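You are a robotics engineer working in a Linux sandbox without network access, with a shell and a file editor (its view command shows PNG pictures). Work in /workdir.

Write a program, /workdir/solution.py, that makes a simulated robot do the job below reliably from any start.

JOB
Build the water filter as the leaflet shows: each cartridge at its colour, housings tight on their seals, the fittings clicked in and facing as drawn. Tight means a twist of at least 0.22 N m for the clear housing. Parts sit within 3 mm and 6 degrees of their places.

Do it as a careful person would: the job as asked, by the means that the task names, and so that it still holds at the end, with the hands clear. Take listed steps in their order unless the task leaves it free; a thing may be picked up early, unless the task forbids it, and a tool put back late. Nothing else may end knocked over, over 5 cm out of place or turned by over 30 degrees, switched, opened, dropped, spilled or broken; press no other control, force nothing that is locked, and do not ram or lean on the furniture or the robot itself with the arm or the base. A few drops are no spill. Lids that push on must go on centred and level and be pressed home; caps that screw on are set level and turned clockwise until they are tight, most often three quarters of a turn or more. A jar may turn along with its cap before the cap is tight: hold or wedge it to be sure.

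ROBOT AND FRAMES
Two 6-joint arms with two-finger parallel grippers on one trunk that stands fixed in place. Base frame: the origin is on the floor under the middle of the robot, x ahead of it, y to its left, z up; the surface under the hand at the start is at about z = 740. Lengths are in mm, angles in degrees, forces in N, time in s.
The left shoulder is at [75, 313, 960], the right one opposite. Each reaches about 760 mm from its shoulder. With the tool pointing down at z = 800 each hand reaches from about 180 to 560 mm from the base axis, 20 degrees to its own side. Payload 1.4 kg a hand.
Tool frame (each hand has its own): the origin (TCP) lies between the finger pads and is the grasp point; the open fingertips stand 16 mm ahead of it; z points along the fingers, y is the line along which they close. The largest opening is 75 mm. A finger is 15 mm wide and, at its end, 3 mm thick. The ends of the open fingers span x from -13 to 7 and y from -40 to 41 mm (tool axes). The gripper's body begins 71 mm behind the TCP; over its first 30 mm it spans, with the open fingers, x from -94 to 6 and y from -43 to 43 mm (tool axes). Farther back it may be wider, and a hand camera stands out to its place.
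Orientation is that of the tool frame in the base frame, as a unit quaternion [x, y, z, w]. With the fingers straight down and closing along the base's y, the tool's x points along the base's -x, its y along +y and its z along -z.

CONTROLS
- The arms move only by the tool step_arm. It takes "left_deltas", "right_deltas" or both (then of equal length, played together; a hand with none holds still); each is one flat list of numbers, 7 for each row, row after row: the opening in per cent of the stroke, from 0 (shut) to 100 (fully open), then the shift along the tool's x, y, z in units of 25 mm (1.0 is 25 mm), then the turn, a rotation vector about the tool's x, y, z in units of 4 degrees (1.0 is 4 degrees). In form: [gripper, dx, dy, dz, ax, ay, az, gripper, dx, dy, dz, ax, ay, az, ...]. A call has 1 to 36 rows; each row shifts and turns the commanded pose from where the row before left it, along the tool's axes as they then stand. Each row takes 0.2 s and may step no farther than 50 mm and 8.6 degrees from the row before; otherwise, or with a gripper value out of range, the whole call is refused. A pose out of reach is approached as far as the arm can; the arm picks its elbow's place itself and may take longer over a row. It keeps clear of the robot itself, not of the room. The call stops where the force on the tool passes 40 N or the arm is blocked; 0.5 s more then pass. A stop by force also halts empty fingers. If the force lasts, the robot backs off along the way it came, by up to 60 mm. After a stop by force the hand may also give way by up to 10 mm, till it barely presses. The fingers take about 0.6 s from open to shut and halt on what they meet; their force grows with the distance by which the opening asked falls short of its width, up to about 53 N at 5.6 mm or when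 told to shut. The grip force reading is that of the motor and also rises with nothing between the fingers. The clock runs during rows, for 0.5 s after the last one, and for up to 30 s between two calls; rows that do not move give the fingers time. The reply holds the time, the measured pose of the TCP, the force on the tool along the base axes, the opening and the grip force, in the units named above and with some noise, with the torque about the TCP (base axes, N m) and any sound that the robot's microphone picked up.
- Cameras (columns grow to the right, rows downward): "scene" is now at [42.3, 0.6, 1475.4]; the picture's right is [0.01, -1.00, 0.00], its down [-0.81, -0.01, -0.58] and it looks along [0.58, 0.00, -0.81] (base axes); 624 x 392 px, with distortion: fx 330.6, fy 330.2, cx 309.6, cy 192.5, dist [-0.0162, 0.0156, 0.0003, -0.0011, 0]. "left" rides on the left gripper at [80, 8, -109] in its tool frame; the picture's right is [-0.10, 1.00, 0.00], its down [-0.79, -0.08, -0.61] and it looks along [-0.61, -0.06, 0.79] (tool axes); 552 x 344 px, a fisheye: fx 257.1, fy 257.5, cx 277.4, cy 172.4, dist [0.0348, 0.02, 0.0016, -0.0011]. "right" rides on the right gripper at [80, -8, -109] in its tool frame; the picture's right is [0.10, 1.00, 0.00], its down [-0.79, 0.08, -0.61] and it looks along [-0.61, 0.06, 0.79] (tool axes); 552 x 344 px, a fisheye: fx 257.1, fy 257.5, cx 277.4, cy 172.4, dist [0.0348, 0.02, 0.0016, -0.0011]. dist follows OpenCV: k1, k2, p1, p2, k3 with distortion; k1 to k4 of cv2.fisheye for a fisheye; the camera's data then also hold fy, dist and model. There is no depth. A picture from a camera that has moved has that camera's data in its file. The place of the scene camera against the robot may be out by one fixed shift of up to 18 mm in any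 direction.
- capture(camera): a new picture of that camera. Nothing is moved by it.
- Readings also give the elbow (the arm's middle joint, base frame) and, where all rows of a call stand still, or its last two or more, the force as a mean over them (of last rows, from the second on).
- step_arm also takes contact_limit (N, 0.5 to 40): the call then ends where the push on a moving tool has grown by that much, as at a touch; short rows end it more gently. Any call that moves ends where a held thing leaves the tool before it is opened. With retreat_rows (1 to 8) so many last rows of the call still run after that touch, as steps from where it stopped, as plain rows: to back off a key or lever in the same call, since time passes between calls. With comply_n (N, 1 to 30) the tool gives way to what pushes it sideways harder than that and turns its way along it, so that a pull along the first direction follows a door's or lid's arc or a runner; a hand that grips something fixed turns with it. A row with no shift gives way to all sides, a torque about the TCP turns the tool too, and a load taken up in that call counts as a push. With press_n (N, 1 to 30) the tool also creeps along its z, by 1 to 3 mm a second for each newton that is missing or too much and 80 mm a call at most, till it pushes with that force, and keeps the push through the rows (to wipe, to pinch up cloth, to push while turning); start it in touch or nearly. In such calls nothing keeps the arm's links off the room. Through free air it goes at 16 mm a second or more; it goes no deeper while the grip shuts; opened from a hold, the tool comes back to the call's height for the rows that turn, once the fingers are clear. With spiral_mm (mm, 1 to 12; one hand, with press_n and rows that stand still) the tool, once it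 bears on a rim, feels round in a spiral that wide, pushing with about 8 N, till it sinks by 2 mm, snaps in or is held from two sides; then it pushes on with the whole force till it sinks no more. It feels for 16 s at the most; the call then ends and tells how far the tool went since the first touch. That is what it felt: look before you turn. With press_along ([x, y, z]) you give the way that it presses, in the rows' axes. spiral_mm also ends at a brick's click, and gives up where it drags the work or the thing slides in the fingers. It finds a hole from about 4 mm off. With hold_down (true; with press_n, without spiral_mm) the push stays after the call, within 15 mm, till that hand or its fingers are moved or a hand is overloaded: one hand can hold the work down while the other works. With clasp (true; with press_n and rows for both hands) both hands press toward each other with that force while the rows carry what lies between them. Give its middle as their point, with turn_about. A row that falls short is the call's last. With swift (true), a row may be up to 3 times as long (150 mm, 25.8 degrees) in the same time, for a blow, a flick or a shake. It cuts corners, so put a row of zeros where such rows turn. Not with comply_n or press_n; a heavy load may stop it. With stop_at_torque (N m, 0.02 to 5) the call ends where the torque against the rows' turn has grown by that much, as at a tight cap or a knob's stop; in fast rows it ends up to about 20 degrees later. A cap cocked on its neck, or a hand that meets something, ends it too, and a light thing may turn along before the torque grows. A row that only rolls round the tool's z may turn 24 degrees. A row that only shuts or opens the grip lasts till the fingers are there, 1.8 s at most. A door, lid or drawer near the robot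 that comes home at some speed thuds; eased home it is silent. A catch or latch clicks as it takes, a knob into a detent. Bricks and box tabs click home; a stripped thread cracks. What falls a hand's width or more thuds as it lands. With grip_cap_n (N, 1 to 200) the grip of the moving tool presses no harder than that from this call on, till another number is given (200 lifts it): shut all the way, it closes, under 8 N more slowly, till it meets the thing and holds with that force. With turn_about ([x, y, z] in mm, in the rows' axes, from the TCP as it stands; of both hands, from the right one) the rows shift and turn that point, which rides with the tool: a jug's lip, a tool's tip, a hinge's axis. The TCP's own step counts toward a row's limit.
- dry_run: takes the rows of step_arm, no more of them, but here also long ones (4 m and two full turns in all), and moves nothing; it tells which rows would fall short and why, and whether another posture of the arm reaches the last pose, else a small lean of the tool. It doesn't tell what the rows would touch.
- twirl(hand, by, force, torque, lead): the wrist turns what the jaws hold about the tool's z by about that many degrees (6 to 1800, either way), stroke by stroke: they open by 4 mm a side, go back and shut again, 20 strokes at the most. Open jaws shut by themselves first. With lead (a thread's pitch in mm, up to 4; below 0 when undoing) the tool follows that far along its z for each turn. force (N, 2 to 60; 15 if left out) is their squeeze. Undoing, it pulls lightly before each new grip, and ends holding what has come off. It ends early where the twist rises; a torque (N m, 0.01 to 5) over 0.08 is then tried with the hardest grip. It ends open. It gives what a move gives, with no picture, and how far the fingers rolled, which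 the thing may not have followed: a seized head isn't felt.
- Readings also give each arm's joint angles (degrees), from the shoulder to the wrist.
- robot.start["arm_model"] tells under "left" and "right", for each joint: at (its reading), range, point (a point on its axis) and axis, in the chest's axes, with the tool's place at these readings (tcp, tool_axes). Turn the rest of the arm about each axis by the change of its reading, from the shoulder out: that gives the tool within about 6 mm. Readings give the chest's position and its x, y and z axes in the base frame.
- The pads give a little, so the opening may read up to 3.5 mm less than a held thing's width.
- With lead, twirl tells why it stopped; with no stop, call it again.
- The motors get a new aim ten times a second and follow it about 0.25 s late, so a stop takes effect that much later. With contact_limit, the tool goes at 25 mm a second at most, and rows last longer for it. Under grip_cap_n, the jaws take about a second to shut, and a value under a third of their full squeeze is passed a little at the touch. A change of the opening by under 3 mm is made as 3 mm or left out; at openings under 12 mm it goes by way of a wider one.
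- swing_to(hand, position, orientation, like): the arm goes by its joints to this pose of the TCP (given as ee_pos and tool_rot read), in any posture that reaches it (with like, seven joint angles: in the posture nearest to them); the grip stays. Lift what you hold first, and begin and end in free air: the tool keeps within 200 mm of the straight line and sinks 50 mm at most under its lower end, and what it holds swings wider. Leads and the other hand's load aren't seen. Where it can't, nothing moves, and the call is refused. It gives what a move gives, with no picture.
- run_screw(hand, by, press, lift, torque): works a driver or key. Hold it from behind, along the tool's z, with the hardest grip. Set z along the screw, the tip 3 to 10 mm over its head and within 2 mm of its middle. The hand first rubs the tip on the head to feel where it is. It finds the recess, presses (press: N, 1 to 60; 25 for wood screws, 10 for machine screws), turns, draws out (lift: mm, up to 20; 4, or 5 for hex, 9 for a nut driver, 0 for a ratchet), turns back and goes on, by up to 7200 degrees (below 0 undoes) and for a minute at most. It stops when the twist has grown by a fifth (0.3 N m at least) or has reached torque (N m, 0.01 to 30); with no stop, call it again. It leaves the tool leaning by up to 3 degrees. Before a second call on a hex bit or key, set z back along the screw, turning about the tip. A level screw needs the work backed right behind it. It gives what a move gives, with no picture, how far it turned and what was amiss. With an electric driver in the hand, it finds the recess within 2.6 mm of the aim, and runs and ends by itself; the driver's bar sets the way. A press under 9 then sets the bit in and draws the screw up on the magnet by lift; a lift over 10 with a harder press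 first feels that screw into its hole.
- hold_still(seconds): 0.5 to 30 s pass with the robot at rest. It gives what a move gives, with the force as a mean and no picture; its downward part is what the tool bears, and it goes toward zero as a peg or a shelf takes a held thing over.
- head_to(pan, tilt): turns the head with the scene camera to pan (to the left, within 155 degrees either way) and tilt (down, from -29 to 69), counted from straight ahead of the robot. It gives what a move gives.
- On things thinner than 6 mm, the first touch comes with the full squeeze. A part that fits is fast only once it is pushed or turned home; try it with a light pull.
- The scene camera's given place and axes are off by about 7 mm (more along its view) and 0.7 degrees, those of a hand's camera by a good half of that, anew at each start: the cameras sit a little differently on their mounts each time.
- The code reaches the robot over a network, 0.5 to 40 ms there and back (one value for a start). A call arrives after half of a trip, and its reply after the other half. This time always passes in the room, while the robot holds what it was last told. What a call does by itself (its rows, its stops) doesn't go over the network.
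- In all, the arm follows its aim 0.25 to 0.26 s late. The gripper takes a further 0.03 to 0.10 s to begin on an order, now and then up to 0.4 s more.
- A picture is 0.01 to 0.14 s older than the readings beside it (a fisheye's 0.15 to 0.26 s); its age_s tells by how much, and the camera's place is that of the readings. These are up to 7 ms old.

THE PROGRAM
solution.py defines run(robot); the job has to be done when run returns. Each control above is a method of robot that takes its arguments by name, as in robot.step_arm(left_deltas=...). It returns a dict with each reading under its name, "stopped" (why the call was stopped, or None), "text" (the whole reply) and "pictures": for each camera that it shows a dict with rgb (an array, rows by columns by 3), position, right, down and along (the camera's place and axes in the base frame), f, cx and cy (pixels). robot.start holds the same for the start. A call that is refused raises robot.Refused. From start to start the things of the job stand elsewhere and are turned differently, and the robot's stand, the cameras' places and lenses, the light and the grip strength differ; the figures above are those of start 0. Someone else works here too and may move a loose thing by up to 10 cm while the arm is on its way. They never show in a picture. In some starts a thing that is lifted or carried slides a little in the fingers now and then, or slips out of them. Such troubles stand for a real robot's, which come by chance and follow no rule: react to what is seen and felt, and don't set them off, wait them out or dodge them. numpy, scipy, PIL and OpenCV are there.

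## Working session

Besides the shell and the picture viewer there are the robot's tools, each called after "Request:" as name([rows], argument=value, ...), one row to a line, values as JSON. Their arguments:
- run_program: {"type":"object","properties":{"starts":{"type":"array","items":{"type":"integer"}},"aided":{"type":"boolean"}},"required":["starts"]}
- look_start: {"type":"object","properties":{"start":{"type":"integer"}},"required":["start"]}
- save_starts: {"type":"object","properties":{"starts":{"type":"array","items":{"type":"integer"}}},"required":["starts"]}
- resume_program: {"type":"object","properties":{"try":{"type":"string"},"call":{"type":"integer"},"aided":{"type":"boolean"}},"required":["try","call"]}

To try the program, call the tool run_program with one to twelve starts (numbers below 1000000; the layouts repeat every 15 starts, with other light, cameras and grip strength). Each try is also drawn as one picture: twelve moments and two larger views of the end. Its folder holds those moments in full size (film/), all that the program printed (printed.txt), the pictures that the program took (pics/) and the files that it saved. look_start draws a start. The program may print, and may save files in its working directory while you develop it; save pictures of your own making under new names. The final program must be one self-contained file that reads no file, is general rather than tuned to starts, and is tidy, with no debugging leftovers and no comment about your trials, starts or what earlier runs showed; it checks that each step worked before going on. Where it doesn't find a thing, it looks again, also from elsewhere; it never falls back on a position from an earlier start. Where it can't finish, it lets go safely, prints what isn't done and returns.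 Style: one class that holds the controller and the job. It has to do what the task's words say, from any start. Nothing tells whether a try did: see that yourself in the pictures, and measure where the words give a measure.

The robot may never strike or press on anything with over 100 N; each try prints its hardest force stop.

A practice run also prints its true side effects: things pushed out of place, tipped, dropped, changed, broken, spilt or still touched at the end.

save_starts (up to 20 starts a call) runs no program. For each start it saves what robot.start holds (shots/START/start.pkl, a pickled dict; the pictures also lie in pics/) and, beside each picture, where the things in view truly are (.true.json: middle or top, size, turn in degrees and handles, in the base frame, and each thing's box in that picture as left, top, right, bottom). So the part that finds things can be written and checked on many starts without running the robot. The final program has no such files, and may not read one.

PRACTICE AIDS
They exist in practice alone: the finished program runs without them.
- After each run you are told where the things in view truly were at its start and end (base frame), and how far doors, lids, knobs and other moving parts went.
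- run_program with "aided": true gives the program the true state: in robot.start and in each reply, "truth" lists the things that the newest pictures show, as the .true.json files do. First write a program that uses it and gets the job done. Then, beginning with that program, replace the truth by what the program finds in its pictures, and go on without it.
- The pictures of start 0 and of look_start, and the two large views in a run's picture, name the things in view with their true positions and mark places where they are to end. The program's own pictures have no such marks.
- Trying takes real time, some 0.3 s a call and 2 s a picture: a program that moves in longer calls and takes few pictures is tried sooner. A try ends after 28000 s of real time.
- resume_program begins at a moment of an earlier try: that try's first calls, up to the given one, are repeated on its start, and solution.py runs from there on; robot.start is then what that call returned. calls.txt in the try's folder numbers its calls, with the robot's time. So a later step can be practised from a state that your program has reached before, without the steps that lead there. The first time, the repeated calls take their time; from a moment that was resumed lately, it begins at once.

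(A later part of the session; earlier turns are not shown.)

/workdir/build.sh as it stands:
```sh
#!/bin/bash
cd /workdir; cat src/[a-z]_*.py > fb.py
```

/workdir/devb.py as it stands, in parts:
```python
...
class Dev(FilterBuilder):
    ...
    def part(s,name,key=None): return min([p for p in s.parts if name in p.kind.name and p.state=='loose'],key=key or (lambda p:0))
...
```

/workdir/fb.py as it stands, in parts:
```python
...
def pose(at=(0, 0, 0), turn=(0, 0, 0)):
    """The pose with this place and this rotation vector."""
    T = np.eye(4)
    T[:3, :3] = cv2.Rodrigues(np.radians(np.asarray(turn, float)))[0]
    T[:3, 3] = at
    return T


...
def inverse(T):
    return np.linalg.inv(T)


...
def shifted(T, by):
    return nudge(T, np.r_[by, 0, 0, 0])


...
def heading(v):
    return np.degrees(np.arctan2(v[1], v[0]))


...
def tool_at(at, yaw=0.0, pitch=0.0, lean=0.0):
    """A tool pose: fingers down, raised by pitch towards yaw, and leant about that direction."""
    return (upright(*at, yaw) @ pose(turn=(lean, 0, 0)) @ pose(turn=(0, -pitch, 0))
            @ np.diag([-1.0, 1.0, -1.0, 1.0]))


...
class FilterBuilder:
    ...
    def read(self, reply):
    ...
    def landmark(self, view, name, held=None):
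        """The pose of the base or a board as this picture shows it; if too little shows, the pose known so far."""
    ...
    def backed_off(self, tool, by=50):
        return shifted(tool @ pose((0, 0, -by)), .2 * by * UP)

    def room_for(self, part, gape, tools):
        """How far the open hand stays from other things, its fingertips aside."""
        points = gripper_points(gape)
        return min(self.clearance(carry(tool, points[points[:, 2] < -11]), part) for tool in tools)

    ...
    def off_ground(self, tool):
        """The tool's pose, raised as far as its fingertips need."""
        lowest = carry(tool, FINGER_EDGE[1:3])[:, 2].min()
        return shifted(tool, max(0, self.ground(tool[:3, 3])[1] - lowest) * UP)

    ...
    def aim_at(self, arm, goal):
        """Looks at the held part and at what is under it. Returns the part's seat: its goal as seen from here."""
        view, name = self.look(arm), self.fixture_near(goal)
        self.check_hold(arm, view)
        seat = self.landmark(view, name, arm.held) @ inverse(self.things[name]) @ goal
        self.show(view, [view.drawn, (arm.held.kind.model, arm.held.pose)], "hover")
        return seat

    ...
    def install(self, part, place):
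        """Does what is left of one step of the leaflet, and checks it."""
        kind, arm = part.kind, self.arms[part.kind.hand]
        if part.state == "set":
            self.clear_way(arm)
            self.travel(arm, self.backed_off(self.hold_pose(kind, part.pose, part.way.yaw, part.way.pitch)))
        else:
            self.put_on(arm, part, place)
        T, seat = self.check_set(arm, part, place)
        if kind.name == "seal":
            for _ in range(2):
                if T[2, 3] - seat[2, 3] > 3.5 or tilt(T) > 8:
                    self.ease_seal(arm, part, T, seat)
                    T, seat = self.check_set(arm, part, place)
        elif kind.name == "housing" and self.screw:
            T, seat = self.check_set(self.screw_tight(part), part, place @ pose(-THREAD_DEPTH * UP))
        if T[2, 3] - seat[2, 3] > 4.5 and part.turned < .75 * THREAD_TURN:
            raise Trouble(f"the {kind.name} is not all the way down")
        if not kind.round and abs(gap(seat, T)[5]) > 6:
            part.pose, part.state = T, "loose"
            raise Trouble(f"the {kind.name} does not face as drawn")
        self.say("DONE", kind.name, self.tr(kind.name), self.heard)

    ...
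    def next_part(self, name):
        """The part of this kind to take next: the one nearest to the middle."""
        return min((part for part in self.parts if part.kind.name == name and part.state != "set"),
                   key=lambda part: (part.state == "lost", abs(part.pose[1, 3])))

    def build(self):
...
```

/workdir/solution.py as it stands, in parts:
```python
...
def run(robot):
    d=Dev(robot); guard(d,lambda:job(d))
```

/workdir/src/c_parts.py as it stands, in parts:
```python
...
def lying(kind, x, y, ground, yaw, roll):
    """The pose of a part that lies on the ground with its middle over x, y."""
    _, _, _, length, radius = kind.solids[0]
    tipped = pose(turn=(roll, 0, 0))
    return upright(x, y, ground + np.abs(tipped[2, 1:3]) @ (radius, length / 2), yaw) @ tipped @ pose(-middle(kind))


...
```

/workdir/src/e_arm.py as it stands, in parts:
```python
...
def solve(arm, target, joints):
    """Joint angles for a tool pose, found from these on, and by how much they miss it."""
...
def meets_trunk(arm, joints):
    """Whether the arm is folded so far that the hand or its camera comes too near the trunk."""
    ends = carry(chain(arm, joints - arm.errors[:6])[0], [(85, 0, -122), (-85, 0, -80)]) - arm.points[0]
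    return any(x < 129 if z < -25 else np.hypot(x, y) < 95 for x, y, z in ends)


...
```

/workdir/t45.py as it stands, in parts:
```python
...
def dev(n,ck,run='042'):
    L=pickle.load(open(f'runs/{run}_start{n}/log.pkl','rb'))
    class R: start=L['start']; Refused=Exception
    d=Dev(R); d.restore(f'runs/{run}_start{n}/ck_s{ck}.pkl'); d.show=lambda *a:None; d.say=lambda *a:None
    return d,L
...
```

```bash
cd /workdir; cat devb.py; cat tmp/batch2.py; cat t58.py; cat t59.py; cat t45.py; cat mock.py; cat dbg.py
```

```text
import importlib, copy, time, traceback
from dbg import *
class Dev(FilterBuilder):
    def __init__(s,robot):
        s.log=[]; s.f=open('out.txt','w'); s.truth=robot.start.get('truth'); s.tag=''; s.shots=[]; s.t0=time.time()
        super().__init__(Counted(robot))
    def say(s,*a):
        print(f"[{s.reply['clock']:.0f}]",*[round(float(x),2) if isinstance(x,(float,np.floating)) else x for x in a],file=s.f,flush=True)
    def picture(s,camera):
        r=s.robot.capture(camera=camera); p=r['pictures'][camera]
        if r.get('truth'): s.truth=r['truth']
        s.log.append(dict(tag=s.tag,cam=camera,pic=p,truth=r.get('truth'),arms={h:dict(joints=a.joints.copy(),way=a.way.copy(),width=a.width,errors=a.errors.copy()) for h,a in s.arms.items()}))
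        return p
    def show(s,view,items,name='',sc=2):
        cv2.imwrite(f'v{len(s.log)-1:03d}_{name}.png',paint(view,items,sc))
    def save(s):
        pickle.dump(dict(log=s.log,start=s.robot.start),open('log.pkl','wb'))
    def tr(s,name,near=None):
        "true pose relative to the true base"
        name={'orange cartridge':'mineral','black cartridge':'carbon','white cartridge':'sediment'}.get(name,name)
        T=s.reply.get('truth') or s.truth
        if not T: return ''
        b=[t for t in T if t['name']=='filter base']; 
        if b: s.tb=b[0]
        B=truthpose(s.tb); c=[t for t in T if name in t['name'] and 'board' not in t['name']]
        return [(carry(inverse(B),t['centre']).round(1).tolist(),t['tilt'],round(wrap(t['yaw']-s.tb['yaw']))) for t in c if np.abs(carry(inverse(B),t['centre'])[0])<215]
    def F(s,a): return np.array(s.reply.get(a.name+'_mean force',s.reply[a.name+'_wrist_force']))
    def sound(s): return [l for l in s.reply['text'].splitlines() if 'sound' in l.lower() or 'heard' in l.lower() or 'click' in l.lower()]
    def part(s,name,key=None): return min([p for p in s.parts if name in p.kind.name and p.state=='loose'],key=key or (lambda p:0))
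    def checkpoint(s,name):
        pickle.dump(dict(arms=s.arms,surveyed=s.surveyed,things=s.things,parts=s.parts,sightings=s.sightings,tb=getattr(s,'tb',None),extra=getattr(s,'extra',None)),open(f'ck_{name}.pkl','wb'))
        s.say('CHECKPOINT',name,'calls',s.robot.n)
    def restore(s,path):
        d=pickle.load(open(path,'rb'))
        for k,v in d.items():
            if v is not None: setattr(s,k,v)
        for p in s.parts:
            p.kind=KINDS[p.kind.name]; p.__dict__.setdefault('doubted',[]); p.__dict__.setdefault('turned',0)
            if not hasattr(p,'home'): p.home=inverse(s.things[p.kind.hand])@standing(p.kind,getattr(p,'origin',p.pose))
        s.read(s.robot.start)
    def rel(s,name):
        "true (bottom-ish) place relative to the base: nearest to the base"
        return s.tr(name)
class Counted:
    def __init__(s,robot,n=0): s._r=robot; s.n=n; s.start=robot.start; s.Refused=robot.Refused; s.times={}; s.clock=robot.start['clock']
    def __getattr__(s,k):
        f=getattr(s._r,k)
        def g(**kw):
            s.n+=1; t=time.time(); c0=s.clock
            r=f(**kw); s.clock=r.get('clock',c0)
            e=s.times.setdefault(k,[0,0,0]); e[0]+=1; e[1]+=time.time()-t; e[2]+=s.clock-c0
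            return r
        return g
def _send(s,arm,aims,rest=0,**o):
    j0=arm.joints.copy(); a0=arm.aim.copy()
    try: FilterBuilder.send(s,arm,aims,rest,**o)
    finally: s.moves.append(dict(hand=arm.name,j0=j0,a0=a0,aims=np.array(aims),j1=arm.joints.copy(),a1=arm.aim.copy(),rest=rest,held=arm.held.kind.name if arm.held else None,tag=s.tag,F=s.reply[arm.name+'_wrist_force'],M=s.reply[arm.name+'_wrist_torque']))
Dev.send=_send; Dev.moves=[]
def _save(s): s.say('TIMES',{k:np.round(v).tolist() for k,v in s.robot.times.items()},'wall',time.time()-s.t0,'cpu',time.process_time()); pickle.dump(dict(log=s.log,start=s.robot.start,moves=s.moves),open('log.pkl','wb'))
Dev.save=_save
Dev.M=lambda s,a: np.array(s.reply[a.name+'_wrist_torque'])

def _inhand(s,arm,name):
    name={'orange cartridge':'mineral','black cartridge':'carbon','white cartridge':'sediment'}.get(name,name)
    T=s.tool(arm); c=[t for t in (s.reply.get('truth') or []) if name in t['name'] and 'board' not in t['name']]
    if not c: return None
    if not hasattr(s,'frame'):
        tt=s.robot.start['truth']; P=[];Q=[]
        for k,nm in (('base','filter base'),('left','cartridge board'),('right','housing board')):
            for t in tt:
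                if t['name']==nm: P.append(t['centre'][:2]); Q.append(s.things[k][:2,3])
        s.frame=np.eye(4)
        if len(P)>1:
            P,Q=np.array(P),np.array(Q); a=complex(*[0,0])+np.sum(((Q-Q.mean(0))@[1,1j])*np.conj((P-P.mean(0))@[1,1j]))
            s.frame=upright(*Q.mean(0),0,np.degrees(np.angle(a)))@upright(*-P.mean(0),0)
    t=min(c,key=lambda t:np.linalg.norm(t['centre']-T[:3,3])); return carry(inverse(T)@s.frame,t['centre']).round(1),t['tilt']
Dev.inhand=_inhand

Dev.screw=True
def _read(s,reply):
    FilterBuilder.read(s,reply)
    if reply.get('heard'): s.say('HEARD',reply['heard'])
    T=reply.get('truth')
    if not T: return
    known=s.__dict__.setdefault('known',[])
    held=[a for a in s.arms.values() if a.held]
    for a in held:
        if a.width>a.held.kind.width+6: continue
        r=s.inhand(a,a.held.kind.name)
        if r is None: continue
        p=getattr(a.held,'was',None)
        if p is None or np.linalg.norm(p[0]-r[0])>8:
            if p is not None: s.say('SLID',a.held.kind.name,r[0]-p[0],r[1],'tool',s.tool(a)[:3,3].round(),a.width)
            a.held.was=r
    for t in T:
        c=np.array(t['centre']); same=[k for k in known if k['name']==t['name']]
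        if same:
            k=min(same,key=lambda k:np.linalg.norm(k['centre']-c)); d=np.linalg.norm(k['centre']-c)
            if d<6: continue
            near=any(np.linalg.norm(c-s.tool(a)[:3,3])<90 for a in held)
            if not near and len(same)>=(3 if t['name'] in('red seal','clear housing') else 1): s.say('MOVED?',t['name'],k['centre'],c,t['tilt'],t['yaw'])
        known.append(dict(name=t['name'],centre=c))
Dev.read=_read
def _withdraw(s,arm):
    FilterBuilder.withdraw(s,arm)
Dev.withdraw=_withdraw
def _survey(s):
    FilterBuilder.survey(s)
    if s.parts: s.say('TRUTH',[(t['name'][-9:],np.round(t['centre']).astype(int).tolist(),t['tilt'],t['yaw']) for t in (s.truth or [])])
Dev.survey=_survey
def _install(s,part,place):
    s.tag=f"step{[i for i,(n,p) in enumerate(STEPS) if n==part.kind.name and np.allclose(p,place[:3,3])][0]}"
    FilterBuilder.install(s,part,place)
Dev.install=_install
def _resume(s,first,last=13):
    todo=list(STEPS)[first:last]; k=first
    try:
        for name,place in todo:
            s.heard=''; s.persist(s.install,s.next_part(name),pose(place)); k+=1; s.checkpoint(f's{k}')
    except Trouble as why: s.say('GAVE UP',k,why)
    s.persist(s.finish)
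Dev.resume=_resume
def guard(d,f):
    try:
        f(); d.tag='end'; d.overview()
    except Exception: d.say('CRASHED',traceback.format_exc()[-900:])
    finally: d.save()
def _drop(s,part,h,across=0):
    arm=s.arms[part.kind.hand]; goal=s.things['base']@pose([p for n,p in STEPS if n==part.kind.name][0])
    s.clear_way(arm); s.grasp(arm,part,goal); s.lift(arm)
    if h>0: s.move(arm,s.highest(arm,s.tool(arm),s.tool(arm)[2,3]+h))
    part.pose=s.tool(arm)@part.in_hand; arm.opening=min(75,arm.width+8 if part.kind.name!='seal' else 62); arm.held=None; part.state='lost'
    T=s.highest(arm,s.tool(arm),s.tool(arm)[2,3]+60)
    s.move(arm,shifted(T,(-.3*across,-arm.side*across,0)),step=20,rest=6)
    s.say('DROPPED',part.kind.name,h,across,part.pose[:3,3].round())
Dev.drop=_drop
import sys; sys.path.insert(0,'/workdir')
from devb import *
def run(robot):
    d=Dev(robot); guard(d,d.build)
"offline: chains of detours from random lying poses"
from t45 import *
import sys,random,time
rnd=random.Random(1)
for n in map(int,sys.argv[1:]):
  for k,name in ((0,'seal'),(3,'orange cartridge'),(6,'housing'),(9,'spout'),(9,'spout'),(10,'elbow'),(10,'elbow'),(11,'wheel'),(12,'gauge'),(12,'gauge')):
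    d,L=dev(n,k,'044'); part=d.next_part(name); kind=part.kind; arm=d.arms[kind.hand]; goal=d.things['base']@pose(STEPS[k][1])
    yaw=rnd.uniform(-180,180); roll=rnd.choice(kind.rolls); x,y=part.pose[:2,3]+(rnd.uniform(-50,10),rnd.uniform(-30,30))
    part.pose=lying(kind,x,y,d.ground((x,y,0))[1],yaw,roll); out=[]; t=time.time()
    if d.clearance(carry(part.pose,bulk(kind))+(0,0,10),part)<1: print(n,name,'overlap'); continue
    try:
        for i in range(6):
            w=d.plan(arm,part,goal); lean=lambda T: round(tilt(T@w.hold@pose(turn=(180,0,0))))
            if w.stop is None: out.append(f'final p{w.pitch}'); break
            out.append(f"{lean(part.pose)}>{lean(w.stop)} t{tilt(w.stop):.0f} y{heading(w.stop[:3,0]):.0f} {carry(w.stop,middle(kind))[:2].round()}"); part.pose=w.stop
    except Trouble as why: out.append(str(why))
    print(n,name,round(yaw),roll,' | '.join(out),round(time.time()-t),flush=True)
from t45 import *
d,L=dev(17,12,'044'); arm=d.arms['left']; print(arm.points[0])
for lean in (35,30):
  for x,y in ((300,80),(280,150),(260,200),(330,150),(330,0),(250,100)):
    az=heading((x,y)-arm.points[0,:2]); row=[]
    for turn in range(-120,121,15):
        tool=tool_at((x,y,757),az+turn,-lean); poses=[d.backed_off(tool),tool,shifted(tool,40*UP)]
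        j,m=solve(arm.true,tool,np.array([0,35,80,20,90,0.]))
        row.append('Y' if d.reaches(arm,poses,45) else 't' if m<.5 and meets_trunk(arm,j) else '.')
    print(lean,x,y,round(az),''.join(row[:8]),row[8],''.join(row[9:]), solve(arm.true,tool_at((x,y,757),az,-lean),np.array([0,35,80,20,90,0.])))
from devb import *
import glob,re,ast
def dev(n,ck,run='042'):
    L=pickle.load(open(f'runs/{run}_start{n}/log.pkl','rb'))
    class R: start=L['start']; Refused=Exception
    d=Dev(R); d.restore(f'runs/{run}_start{n}/ck_s{ck}.pkl'); d.show=lambda *a:None; d.say=lambda *a:None
    return d,L
if __name__=='__main__':
  ims=[]
  for n,yaw in ((2,-4),(4,-3),(5,-4),(8,-3)):
    d,L=dev(n,10); idx=[i for i,e in enumerate(L['log']) if e['tag']=='step9']
    v=logview(L,idx[-1]); B=d.landmark(v,'base'); v.solids=[]
    T=B@upright(160,30,34,yaw); K=KINDS['spout']
    f=fit([v],K.model,T,(1,1,1.5,.3,.3,5),(3,2,2)); print(n,gap(T,f.pose),f.share)
    ims.append(paint(v,[(K.model,T)],3,box=800))
  cv2.imwrite('tmp/w.png',grid(ims[:2],2))
"smoke test: a perfect robot and perfect fits"
import sys, random
from t45 import *
import fb
n=int(sys.argv[1]); random.seed(int(sys.argv[2]) if len(sys.argv)>2 else 0); flaky=float(sys.argv[3]) if len(sys.argv)>3 else 0
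d,L=dev(n,0)
class Robot:
    Refused=type('Refused',(Exception,),{}); start=L['start']
    def __init__(s): s.r=dict(L['start']); s.r['truth']=None; s.cl=0; s.strokes=0
    def out(s,stopped=None,heard=None):
        r=dict(s.r,stopped=stopped,heard=heard,clock=s.cl)
        for a in d.arms.values():
            j=np.zeros(7); j[JOINTS]=s.q[a.name]; r[a.name+'_joint angles']=j; r[a.name+'_ee_pos']=chain(a,s.q[a.name])[0][:3,3]
            r[a.name+'_width']=a.opening if a.opening>0 else getattr(s,'w',33)
        return r
    def step_arm(s,**k):
        a=d.arms['left' if 'left_deltas' in k else 'right']; rows=np.reshape(k[a.name+'_deltas'],(-1,7)); s.cl+=.2*len(rows)+.5
        assert len(rows)<=36 and np.linalg.norm(rows[:,1:4],axis=1).max()<2 and np.linalg.norm(rows[:,4:],axis=1).max()<2.15
        import inspect
        names=[f.function for f in inspect.stack(0)]
        if 'grip' in names and 'grasp' in names: s.w=[f for f in inspect.stack(0) if f.function=='grasp'][0].frame.f_locals['kind'].width
        if 'grip' in names and 'screw_tight' in names: s.w=33
        if 'click_home' in names: return s.out(heard='snap' if random.random()<.4 else None)
        if s.push: return s.out()
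        dq=a.aim-s.q[a.name]; s.q[a.name]=s.q[a.name]+np.sign(dq)*np.maximum(np.abs(dq)-FRICTION,0)
        if 'twist' in names:
            s.strokes+=1
            if s.strokes>7:
                if s.strokes>8: s.strokes=0
                else: return s.out('the torque grew by the amount asked')
                s.q[a.name]=a.joints; return s.out('the torque grew by the amount asked')
        if random.random()<flaky/20: return s.out('blocked')
        return s.out()
    def swing_to(s,**k): return s.out()
    def head_to(s,**k): return s.out()
    def capture(s,camera): return dict(pictures={camera:[e for e in L['log'] if e['cam']==camera][0]['pic']})
R=Robot(); R.q={h:a.joints.copy() for h,a in d.arms.items()}; R.push=0
d.robot=Counted(R); d.say=lambda *a:print(*a) if a[0] in ('TROUBLE','CRASHED','DONE','strokes') else None; d.checkpoint=lambda n:None; d.save=lambda:None
d.surveyed=dict(d.things)
for p in d.parts: p.turned=0
_follow=FilterBuilder.follow
def follow(s,arm,poses,push=0,**k):
    R.push=push>0 and 'stop_at_torque' not in k
    try: _follow(s,arm,poses,push,**k)
    finally: R.push=0
FilterBuilder.follow=follow
fb.fit=lambda views,model,T,*a,**k: Record(pose=T if random.random()>flaky or len(model)>300 else shifted(T,6*UP),hits=100,share=.8 if random.random()>flaky else .1,count=100,information=np.eye(6))
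fb.scan=lambda view,model,poses,*a:[poses[len(poses)//2]]
d.get_bearings=lambda:None; d.colour_of=lambda *a:'cartridge'; KINDS['housing'].weight=0
guard(d,d.build); print('clock',R.cl,d.robot.n)
import fb, numpy as np, cv2, pickle
from fb import *
np.set_printoptions(suppress=True,linewidth=220,precision=2)
def paint(view,items,sc=2,gain=1.2,reach=2,box=None):
    im=cv2.resize(np.clip(view.lens['rgb'][...,::-1]*float(gain),0,255).astype(np.uint8),None,fx=sc,fy=sc,interpolation=cv2.INTER_CUBIC).copy()
    hid=cv2.resize(view.hidden.astype(np.uint8),None,fx=sc,fy=sc,interpolation=cv2.INTER_NEAREST)
    cs,_=cv2.findContours(hid,cv2.RETR_LIST,cv2.CHAIN_APPROX_NONE); cv2.drawContours(im,cs,-1,(90,90,0),1)
    allp=[]
    for model,T in items:
        m=measure(view,model,T,reach)
        for q,o,off,w in zip(m.pixels,m.out,m.offset,m.weight):
            a=tuple((((q+.5)*sc-.5)*16).round().astype(int).tolist()); b=tuple((((q+o*off+.5)*sc-.5)*16).round().astype(int).tolist())
            if w>.3: cv2.line(im,a,b,(255,0,255),1,cv2.LINE_AA,4)
            cv2.circle(im,a,14,(0,255,0) if w>.3 else (0,0,255),-1,cv2.LINE_AA,4); allp.append(q)
    if box and allp:
        c=(np.min(allp,0)+np.max(allp,0))/2*sc
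        im=cv2.getRectSubPix(im,(box,box),(float(round(c[0])),float(round(c[1]))))
    return im[::-1,::-1] if view.lens['model']=='fisheye' else im
def truthpose(t,dz=0): return upright(*t['centre'][:2],t['foot_top_z'][0]+dz,t['yaw'])
def grid(ims,cols):
    h=max(i.shape[0] for i in ims);w=max(i.shape[1] for i in ims); W=np.zeros((h*((len(ims)+cols-1)//cols),w*cols,3),np.uint8)
    for k,im in enumerate(ims): W[k//cols*h:k//cols*h+im.shape[0],k%cols*w:k%cols*w+im.shape[1]]=im
    return W
def logview(L,i):
    e=L['log'][i]; h=e['cam']; arm=make_arm(L['start'],h); a=e['arms'][h]
    arm.joints,arm.way,arm.width=a['joints'],a['way'],a['width']; set_errors(arm,a['errors'])
    tool=chain(arm.true,arm.joints+misreading(arm.errors,weight_torques(arm,arm.joints),arm.way))[0]
    v=make_view(e['pic'],tool@arm.seat); v.hidden=gripper_cover(v,tool,arm.width); v.tool=tool; v.truth=e['truth']; v.arm=arm
    return v
```

```bash
cd /workdir; cat > final.py <<'EOF'
"strip the development hooks: python final.py [srcdir] > solution.py"
import ast,sys,glob,re
src=''.join(open(f).read() for f in sorted(glob.glob((sys.argv[1] if len(sys.argv)>1 else 'src')+'/[a-z]_*.py')))
lines=src.split('\n'); drop=set()
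for node in ast.walk(ast.parse(src)):
    if isinstance(node,ast.Expr) and isinstance(node.value,ast.Call) and isinstance(node.value.func,ast.Attribute) and node.value.func.attr in('say','show','checkpoint'):
        drop|=set(range(node.lineno-1,node.end_lineno))
    if isinstance(node,ast.Assign) and isinstance(node.targets[0],ast.Attribute) and node.targets[0].attr=='drawn':
        drop|=set(range(node.lineno-1,node.end_lineno))
out='\n'.join(l for i,l in enumerate(lines) if i not in drop).replace(' and self.screw:',':')
out=out.replace("        seat = self.landmark(view, name, arm.held) @ inverse(self.things[name]) @ goal\n        return seat\n","        return self.landmark(view, name, arm.held) @ inverse(self.things[name]) @ goal\n")
out=re.sub(r"miss = (self\.settle\(arm, (line, \.25|at\(first\)))",r"\1",out)
out=out.rstrip('\n')+'\n\n\ndef run(robot):\n    FilterBuilder(robot).build()\n'
ast.parse(out); sys.stdout.write(out)
EOF
python final.py tmp/src_044 > tmp/safe044.py; wc tmp/safe044.py; grep -n "self.say\|self.show\|self.tr\|self.F\|self.M\|drawn\b" tmp/safe044.py | head; python -m pyflakes tmp/safe044.py 2>&1 | head; cat t52.py; cat t56.py; cat t28.py
```

```text
 1419  9203 71848 tmp/safe044.py
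128:    """A circle drawn on a face; with facing 1 or -1, only its half nearer to that side of the view."""
191:# the base's, its x points to the right and its y to the back when it faces as drawn.
418:        step, drawn = np.zeros(6), prior @ gap(T, expected)
422:            step = np.linalg.solve(information + prior, J.T @ (w * offset) + drawn)
665:        return chain(arm.true, self.true_joints(arm))[0]
669:        joints, out = self.true_joints(arm), []
725:            now, J = jacobian(arm.true, self.true_joints(arm))
820:        self.travel(arm, tool_at((320, 430 * arm.side, 1000), 20 * arm.side, 30))
851:                self.travel(arm, T)
1105:        self.travel(arm, self.backed_off(self.hold_pose(kind, part.pose, way.pick, way.pitch)))
python3.13: No module named pyflakes
from t45 import *
import time,sys
# offline test of take_stock with the logged calibration views
for n in map(int,sys.argv[1:]):
    d,L=dev(n,0); old=d.parts; views={}
    for hand in ('left','right'):
        idx=[i for i,e in enumerate(L['log']) if e['cam']==hand and e['tag']==''][:13][-4:]
        vs=[]
        for i in idx:
            e=L['log'][i]; e['arms'][hand]['errors']=d.arms[hand].errors; vs.append(logview(L,i))
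        views[hand]=vs
    out=[]; d.say=lambda *a:out.append((a[1][:6],round(a[2],2),a[3]))
    t=time.process_time(); d.take_stock(views)
    err=[round(min(np.linalg.norm(gap(p.pose,o.pose)[:3]) for o in old if o.kind is p.kind),1) for p in d.parts]
    print(n,round(time.process_time()-t),[(o[0],float(o[1]),o[2]) for o in out],np.array(err),[p.kind.name for p in d.parts if p.state=='lost'])
    print('  misfit',np.round([s.misfit for s in d.sightings],1))
from t45 import *
import time,sys
MID={'cartridge':(0,0,50),'housing':(0,0,67),'spout':(25.5,0,73.5),'elbow':(-8.5,0,22),'gauge':(0,0,33),'wheel':(0,0,12.5),'seal':(0,0,2)}
TN={'orange cartridge':'mineral','black cartridge':'carbon','white cartridge':'sediment'}
def load(n,k):
    L=pickle.load(open(f'runs/045_start{n}/log.pkl','rb'))
    class R: start=L['start']; Refused=Exception
    d=Dev(R); d.restore(f'runs/045_start{n}/ck_d{k}.pkl'); d.show=lambda *a:None; d.say=lambda *a:None
    T=[e for e in L['log'] if e['cam']=='scene' and e['tag']==f'drop{k}'][-1]['truth']
    V={h:[logview(L,i) for i,e in enumerate(L['log']) if e['tag']==f'seek{k}' and e['cam']==h] for h in ('left','right')}
    return d,T,V
def find(d,kind,views,around,span=130):
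    model=np.r_[kind.model,kind.stem]; mid=np.array(MID[kind.name.split()[-1]]); r=kind.solids[0][4]
    size=2*np.linalg.norm(mid); n=int(np.clip(size/2.2,24,60))
    rolls={'wheel':(67,180)}.get(kind.name,(90,) if kind.round else (90,-90))
    poses=[upright(*around[:2,3],TABLE+9+r,yaw)@pose(turn=(roll,0,0))@pose(-mid) for roll in rolls for yaw in np.arange(0,360,360/n)]
    guesses=[T for v in views[::2] for T in scan(v,model,poses,span,3,25)]
    out=[]
    for T in guesses:
        play=lever(T[:3,3]-carry(T,mid))*(4,4,5,6,6,6)
        out.append(fit(views,model,T,play@play.T,(6,4,3,2,2)))
    out.sort(key=lambda f:-f.hits*f.share)
    return out,mid
if __name__=='__main__':
  for n in map(int,sys.argv[1:]):
    d,T,V=load(n,1)
    for name,kind in KINDS.items():
        t=[t for t in T if TN.get(name,name) in t['name'] and 'board' not in t['name'] and t['tilt']>30]
        if not t and (name in('seal','housing') or (n+len(name))%4): continue
        views=V[kind.hand]; views=[views[i] for i in (4,3,5,0)]
        for v in views: v.solids=d.solids()
        t0=time.process_time(); out,mid=find(d,kind,views,d.things[kind.hand])
        c=np.array(t[0]['centre']) if t else np.zeros(3)
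        good=[f for f in out if np.linalg.norm(carry(f.pose,mid)-c)<12]; bad=[f for f in out if np.linalg.norm(carry(f.pose,mid)-c)>=12]
        fm=lambda f:f'{f.share:.2f}/{f.count} tilt {tilt(f.pose):.0f} {(carry(f.pose,mid)-c).round()}'
        print(n,name,t[0]['tilt'] if t else 'ABSENT','| good',fm(good[0]) if good else None,'| bad',fm(bad[0]),round(time.process_time()-t0),flush=True)
from off import *
for n in range(15):
    o=Off(n); out=[]
    for k,(name,at) in enumerate(STEPS):
        kind=KINDS[name]; arm=o.arms[kind.hand]
        ps=[p for p in o.parts if p.kind is kind and p.state=='loose']
        if not ps: out.append('-'); continue
        p=min(ps,key=lambda p:abs(p.pose[1,3])); goal=o.things['base']@pose(at)
        try:
            w=o.plan(arm,p,goal); j=solve(arm.true,o.hold_pose(kind,goal,w.put,w.pitch),np.array([0,35,80,20,90,0.0]))[0]
            out.append(f'{name[:2]} p{w.pitch} c{w.cost:.0f} j{j[2]:.0f}')
        except Trouble as e: out.append(f'{name[:2]} XXX')
        p.pose=goal; p.state='set'
    print(n,*out,sep='|')
```

```bash
cd /workdir; sed -i 's/^FREE_SPOTS = .*/FREE_SPOTS = [(280, 150), (255, 185), (300, 80)]    # on the table before the base, for the left hand/' src/c_parts.py; ./build.sh; (timeout 550 python t58.py 17 20 > tmp/o1.txt 2>&1 &) ; timeout 550 python t58.py 21 23 > tmp/o2.txt 2>&1; sleep 5; cat tmp/o1.txt tmp/o2.txt
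```

```text
17 seal -132 -14 9>5 t0 y-124 [280. 150.] | final p30 1
17 orange cartridge overlap
17 housing overlap
17 spout -179 90 0>0 t90 y124 [ 280. -150.] | 0>0 t90 y124 [ 280. -150.] | 0>0 t90 y124 [ 280. -150.] | 0>0 t90 y124 [ 280. -150.] | 0>0 t90 y124 [ 280. -150.] | 0>0 t90 y124 [ 280. -150.] 2
17 spout 33 -90 0>0 t90 y-56 [ 280. -150.] | 0>0 t90 y-56 [ 280. -150.] | 0>0 t90 y-56 [ 280. -150.] | 0>0 t90 y-56 [ 280. -150.] | 0>0 t90 y-56 [ 280. -150.] | 0>0 t90 y-56 [ 280. -150.] 2
17 elbow -171 -90 5>5 t90 y-124 [280. 150.] | 30>60 t0 y-90 [454. 425.] | final p30 1
17 elbow -102 90 0>0 t90 y-4 [280. 150.] | 30>60 t0 y165 [462. 415.] | 5>5 t0 y-90 [454. 425.] | final p30 5
17 wheel 95 180 55>35 t90 y-11 [ 280. -150.] | 2>0 t90 y-56 [ 280. -150.] | 0>0 t90 y-56 [ 280. -150.] | 0>0 t90 y-56 [ 280. -150.] | 0>0 t90 y-56 [ 280. -150.] | 0>0 t90 y-56 [ 280. -150.] 3
17 gauge 64 90 0>0 t90 y56 [280. 150.] | 30>60 t0 y167 [456. 315.] | 0>0 t0 y-88 [457. 317.] | final p40 1
17 gauge -30 -90 0>0 t90 y-124 [280. 150.] | 30>60 t0 y-88 [457. 317.] | final p40 1
20 seal 130 -14 19>5 t0 y-124 [280. 150.] | final p40 1
20 orange cartridge 170 -90 30>60 t0 y-169 [280. 150.] | final p45 1
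20 housing -112 -90 2>0 t90 y-56 [ 280. -150.] | 30>60 t0 y-26 [ 280. -150.] | final p55 3
20 spout 125 90 0>0 t90 y124 [ 280. -150.] | 0>0 t90 y124 [ 280. -150.] | 0>0 t90 y124 [ 280. -150.] | 0>0 t90 y124 [ 280. -150.] | 0>0 t90 y124 [ 280. -150.] | 0>0 t90 y124 [ 280. -150.] 3
20 spout -93 90 10>10 t90 y64 [ 280. -150.] | 0>0 t90 y124 [ 280. -150.] | 0>0 t90 y124 [ 280. -150.] | 0>0 t90 y124 [ 280. -150.] | 0>0 t90 y124 [ 280. -150.] | 0>0 t90 y124 [ 280. -150.] 6
20 elbow 18 90 0>0 t90 y56 [280. 150.] | 30>60 t0 y178 [457. 390.] | final p20 1
20 elbow -141 -90 0>0 t90 y-124 [280. 150.] | 30>60 t0 y-92 [449. 398.] | final p30 1
20 wheel -4 -67 32>35 t0 y-26 [ 280. -150.] | final p40 1
20 gauge 125 90 0>0 t90 y56 [280. 150.] | 30>60 t0 y163 [444. 288.] | 0>0 t0 y-92 [446. 289.] | final p40 2
20 gauge -98 -90 0>0 t90 y-124 [280. 150.] | 30>60 t0 y-92 [446. 289.] | final p40 1
21 seal -132 -14 9>5 t0 y-124 [280. 150.] | final p40 2
21 orange cartridge overlap
21 housing overlap
21 spout -179 90 0>0 t90 y124 [ 280. -150.] | 0>0 t90 y124 [ 280. -150.] | 0>0 t90 y124 [ 280. -150.] | 0>0 t90 y124 [ 280. -150.] | 0>0 t90 y124 [ 280. -150.] | 0>0 t90 y124 [ 280. -150.] 2
21 spout 33 -90 0>0 t90 y-56 [ 280. -150.] | 0>0 t90 y-56 [ 280. -150.] | 0>0 t90 y-56 [ 280. -150.] | 0>0 t90 y-56 [ 280. -150.] | 0>0 t90 y-56 [ 280. -150.] | 0>0 t90 y-56 [ 280. -150.] 2
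21 elbow -171 -90 5>5 t90 y-124 [280. 150.] | 30>60 t0 y-89 [436. 390.] | final p20 1
21 elbow -102 90 0>0 t90 y-4 [280. 150.] | 30>60 t0 y166 [444. 380.] | 0>0 t0 y-89 [436. 390.] | final p20 5
21 wheel 95 180 the wheel cannot be reached 2
21 gauge 64 90 0>0 t90 y56 [280. 150.] | 30>60 t0 y16 [436. 283.] | 0>0 t0 y-89 [438. 281.] | final p40 1
21 gauge -30 -90 0>0 t90 y-124 [280. 150.] | 30>60 t0 y-89 [438. 281.] | final p40 1
23 seal 130 -14 24>10 t0 y-124 [280. 150.] | final p30 1
23 orange cartridge 170 -90 30>60 t0 y-169 [280. 150.] | final p40 1
23 housing -112 -90 2>0 t90 y-56 [ 280. -150.] | 30>60 t0 y-11 [ 280. -150.] | final p45 2
23 spout 125 90 0>0 t90 y124 [ 280. -150.] | 0>0 t90 y124 [ 280. -150.] | 0>0 t90 y124 [ 280. -150.] | 0>0 t90 y124 [ 280. -150.] | 0>0 t90 y124 [ 280. -150.] | 0>0 t90 y124 [ 280. -150.] 2
23 spout -93 90 10>10 t90 y64 [ 280. -150.] | 0>0 t90 y124 [ 280. -150.] | 0>0 t90 y124 [ 280. -150.] | 0>0 t90 y124 [ 280. -150.] | 0>0 t90 y124 [ 280. -150.] | 0>0 t90 y124 [ 280. -150.] 5
23 elbow 18 90 0>0 t90 y56 [280. 150.] | 0>0 t90 y56 [280. 150.] | 0>0 t90 y56 [280. 150.] | 0>0 t90 y56 [280. 150.] | 0>0 t90 y56 [280. 150.] | 0>0 t90 y56 [280. 150.] 3
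23 elbow -141 -90 0>0 t90 y-124 [280. 150.] | 0>0 t90 y-124 [280. 150.] | 0>0 t90 y-124 [280. 150.] | 0>0 t90 y-124 [280. 150.] | 0>0 t90 y-124 [280. 150.] | 0>0 t90 y-124 [280. 150.] 3
23 wheel -4 -67 32>35 t0 y-26 [ 280. -150.] | final p40 1
23 gauge 125 90 0>0 t90 y56 [280. 150.] | 0>0 t90 y56 [280. 150.] | 0>0 t90 y56 [280. 150.] | 0>0 t90 y56 [280. 150.] | 0>0 t90 y56 [280. 150.] | 0>0 t90 y56 [280. 150.] 3
23 gauge -98 -90 0>0 t90 y-124 [280. 150.] | 0>0 t90 y-124 [280. 150.] | 0>0 t90 y-124 [280. 150.] | 0>0 t90 y-124 [280. 150.] | 0>0 t90 y-124 [280. 150.] | 0>0 t90 y-124 [280. 150.] 2
```

```bash
cd /workdir; cat > t60.py <<'EOF'
from t45 import *
import sys
for n,k,name in ((17,9,'spout'),(20,9,'spout'),(23,10,'elbow'),(23,12,'gauge'),(17,11,'wheel')):
    d,L=dev(n,k,'044'); part=d.next_part(name); kind=part.kind; arm=d.arms[kind.hand]
    home=d.things[arm.name]@part.home
    print(n,name,home[:3,3].round(),round(heading(home[:3,0])),'board',d.things[arm.name][:2,3].round())
    def why(tool):
        poses=[d.backed_off(tool),tool,shifted(tool,40*UP)]
        r=d.room_for(part,kind.gape,poses); s=''
        for T in poses:
            j,m=solve(arm.true,T,np.array([0,35,80,20,90,0.]))
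            s+='m' if m>.5 else 'b' if j[2]<45 else 'l%d'%np.argmin(np.abs(j[:,None]-arm.limits).min(1)) if np.abs(j[:,None]-arm.limits).min()<4 else 't' if meets_trunk(arm,j) else '.'
        return f'{r:.0f}{s}'
    for x,y in FREE_SPOTS:
        y*=arm.side; T=lying(kind,x,y,TABLE,heading((x,y)-arm.points[0,:2])-90,-90)
        print('  flat',x,y,[(p,why(d.off_ground(T@tool_at(kind.grip,90,p)@pose((0,0,-kind.depth))))) for p in (40,45,50,55,60,65)])
    print('  home',[(p,why(home@tool_at(kind.grip,90,p)@pose((0,0,-kind.depth)))) for p in (40,45,50,55,60,65)])
EOF
python t60.py
```

```text
17 spout [ 395. -260.  755.] -88 board [ 458. -317.]
  flat 280 -150 [(40, '-31mmm'), (45, '-26mmm'), (50, '-27mmm'), (55, '-27m.l3'), (60, '-21l3..'), (65, '-23...')]
  flat 255 -185 [(40, '-28mmm'), (45, '-17ml3m'), (50, '-20m..'), (55, '-24l3..'), (60, '-18...'), (65, '-8...')]
  flat 300 -80 [(40, '-29mmm'), (45, '-27mmm'), (50, '-32mmm'), (55, '-25mmm'), (60, '-19mmm'), (65, '-11m.m')]
  home [(40, '104...'), (45, '102...'), (50, '101...'), (55, '100...'), (60, '92...'), (65, '80...')]
20 spout [ 405. -267.  755.] -91 board [ 466. -328.]
  flat 280 -150 [(40, '-28mmm'), (45, '-21mmm'), (50, '-16mmm'), (55, '-9m.l3'), (60, '-1l3..'), (65, '5...')]
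  flat 255 -185 [(40, '-26mmm'), (45, '-17ml3m'), (50, '-8m..'), (55, '-4l3..'), (60, '3...'), (65, '11...')]
  flat 300 -80 [(40, '-28mmm'), (45, '-18mmm'), (50, '-19mmm'), (55, '-17mmm'), (60, '-11mmm'), (65, '-2m.m')]
  home [(40, '103...'), (45, '102...'), (50, '101...'), (55, '99...'), (60, '93...'), (65, '80...')]
23 elbow [473. 398. 754.] -90 board [473. 347.]
  flat 280 150 [(40, '-28mmm'), (45, '-17ml3m'), (50, '-15m..'), (55, '-11l3..'), (60, '-5...'), (65, '4...')]
  flat 255 185 [(40, '-26m.l3'), (45, '-17m..'), (50, '-8...'), (55, '1...'), (60, '10...'), (65, '15...')]
  flat 300 80 [(40, '-28mmm'), (45, '-17mmm'), (50, '-18mmm'), (55, '-21mmm'), (60, '-18m.l3'), (65, '-7l3..')]
  home [(40, '44...'), (45, '43...'), (50, '32...'), (55, '20...'), (60, '10...'), (65, '4...')]
23 gauge [471. 297. 754.] -91 board [473. 347.]
  flat 280 150 [(40, '-28mmm'), (45, '-17ml3m'), (50, '-16m.l3'), (55, '-15l3..'), (60, '-10...'), (65, '-1...')]
  flat 255 185 [(40, '-26m.l3'), (45, '-17m..'), (50, '-8...'), (55, '-2...'), (60, '7...'), (65, '13...')]
  flat 300 80 [(40, '-28mmm'), (45, '-17mmm'), (50, '-13mmm'), (55, '-19mmm'), (60, '-21m.l3'), (65, '-7l3..')]
  home [(40, '55...'), (45, '54...'), (50, '43...'), (55, '31...'), (60, '18...'), (65, '7...')]
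17 wheel [ 399. -390.  752.] -88 board [ 458. -317.]
  flat 280 -150 [(40, '-20mmm'), (45, '-21ml3m'), (50, '-21m.l3'), (55, '-15l3..'), (60, '-6...'), (65, '1...')]
  flat 255 -185 [(40, '-18m.l3'), (45, '-9m..'), (50, '-0...'), (55, '9...'), (60, '19...'), (65, '23...')]
  flat 300 -80 [(40, '-18mmm'), (45, '-9mmm'), (50, '-0mmm'), (55, '4mmm'), (60, '9m.l3'), (65, '14l3..')]
  home [(40, '30...'), (45, '28...'), (50, '26...'), (55, '14...'), (60, '1...'), (65, '-12l2..')]
```

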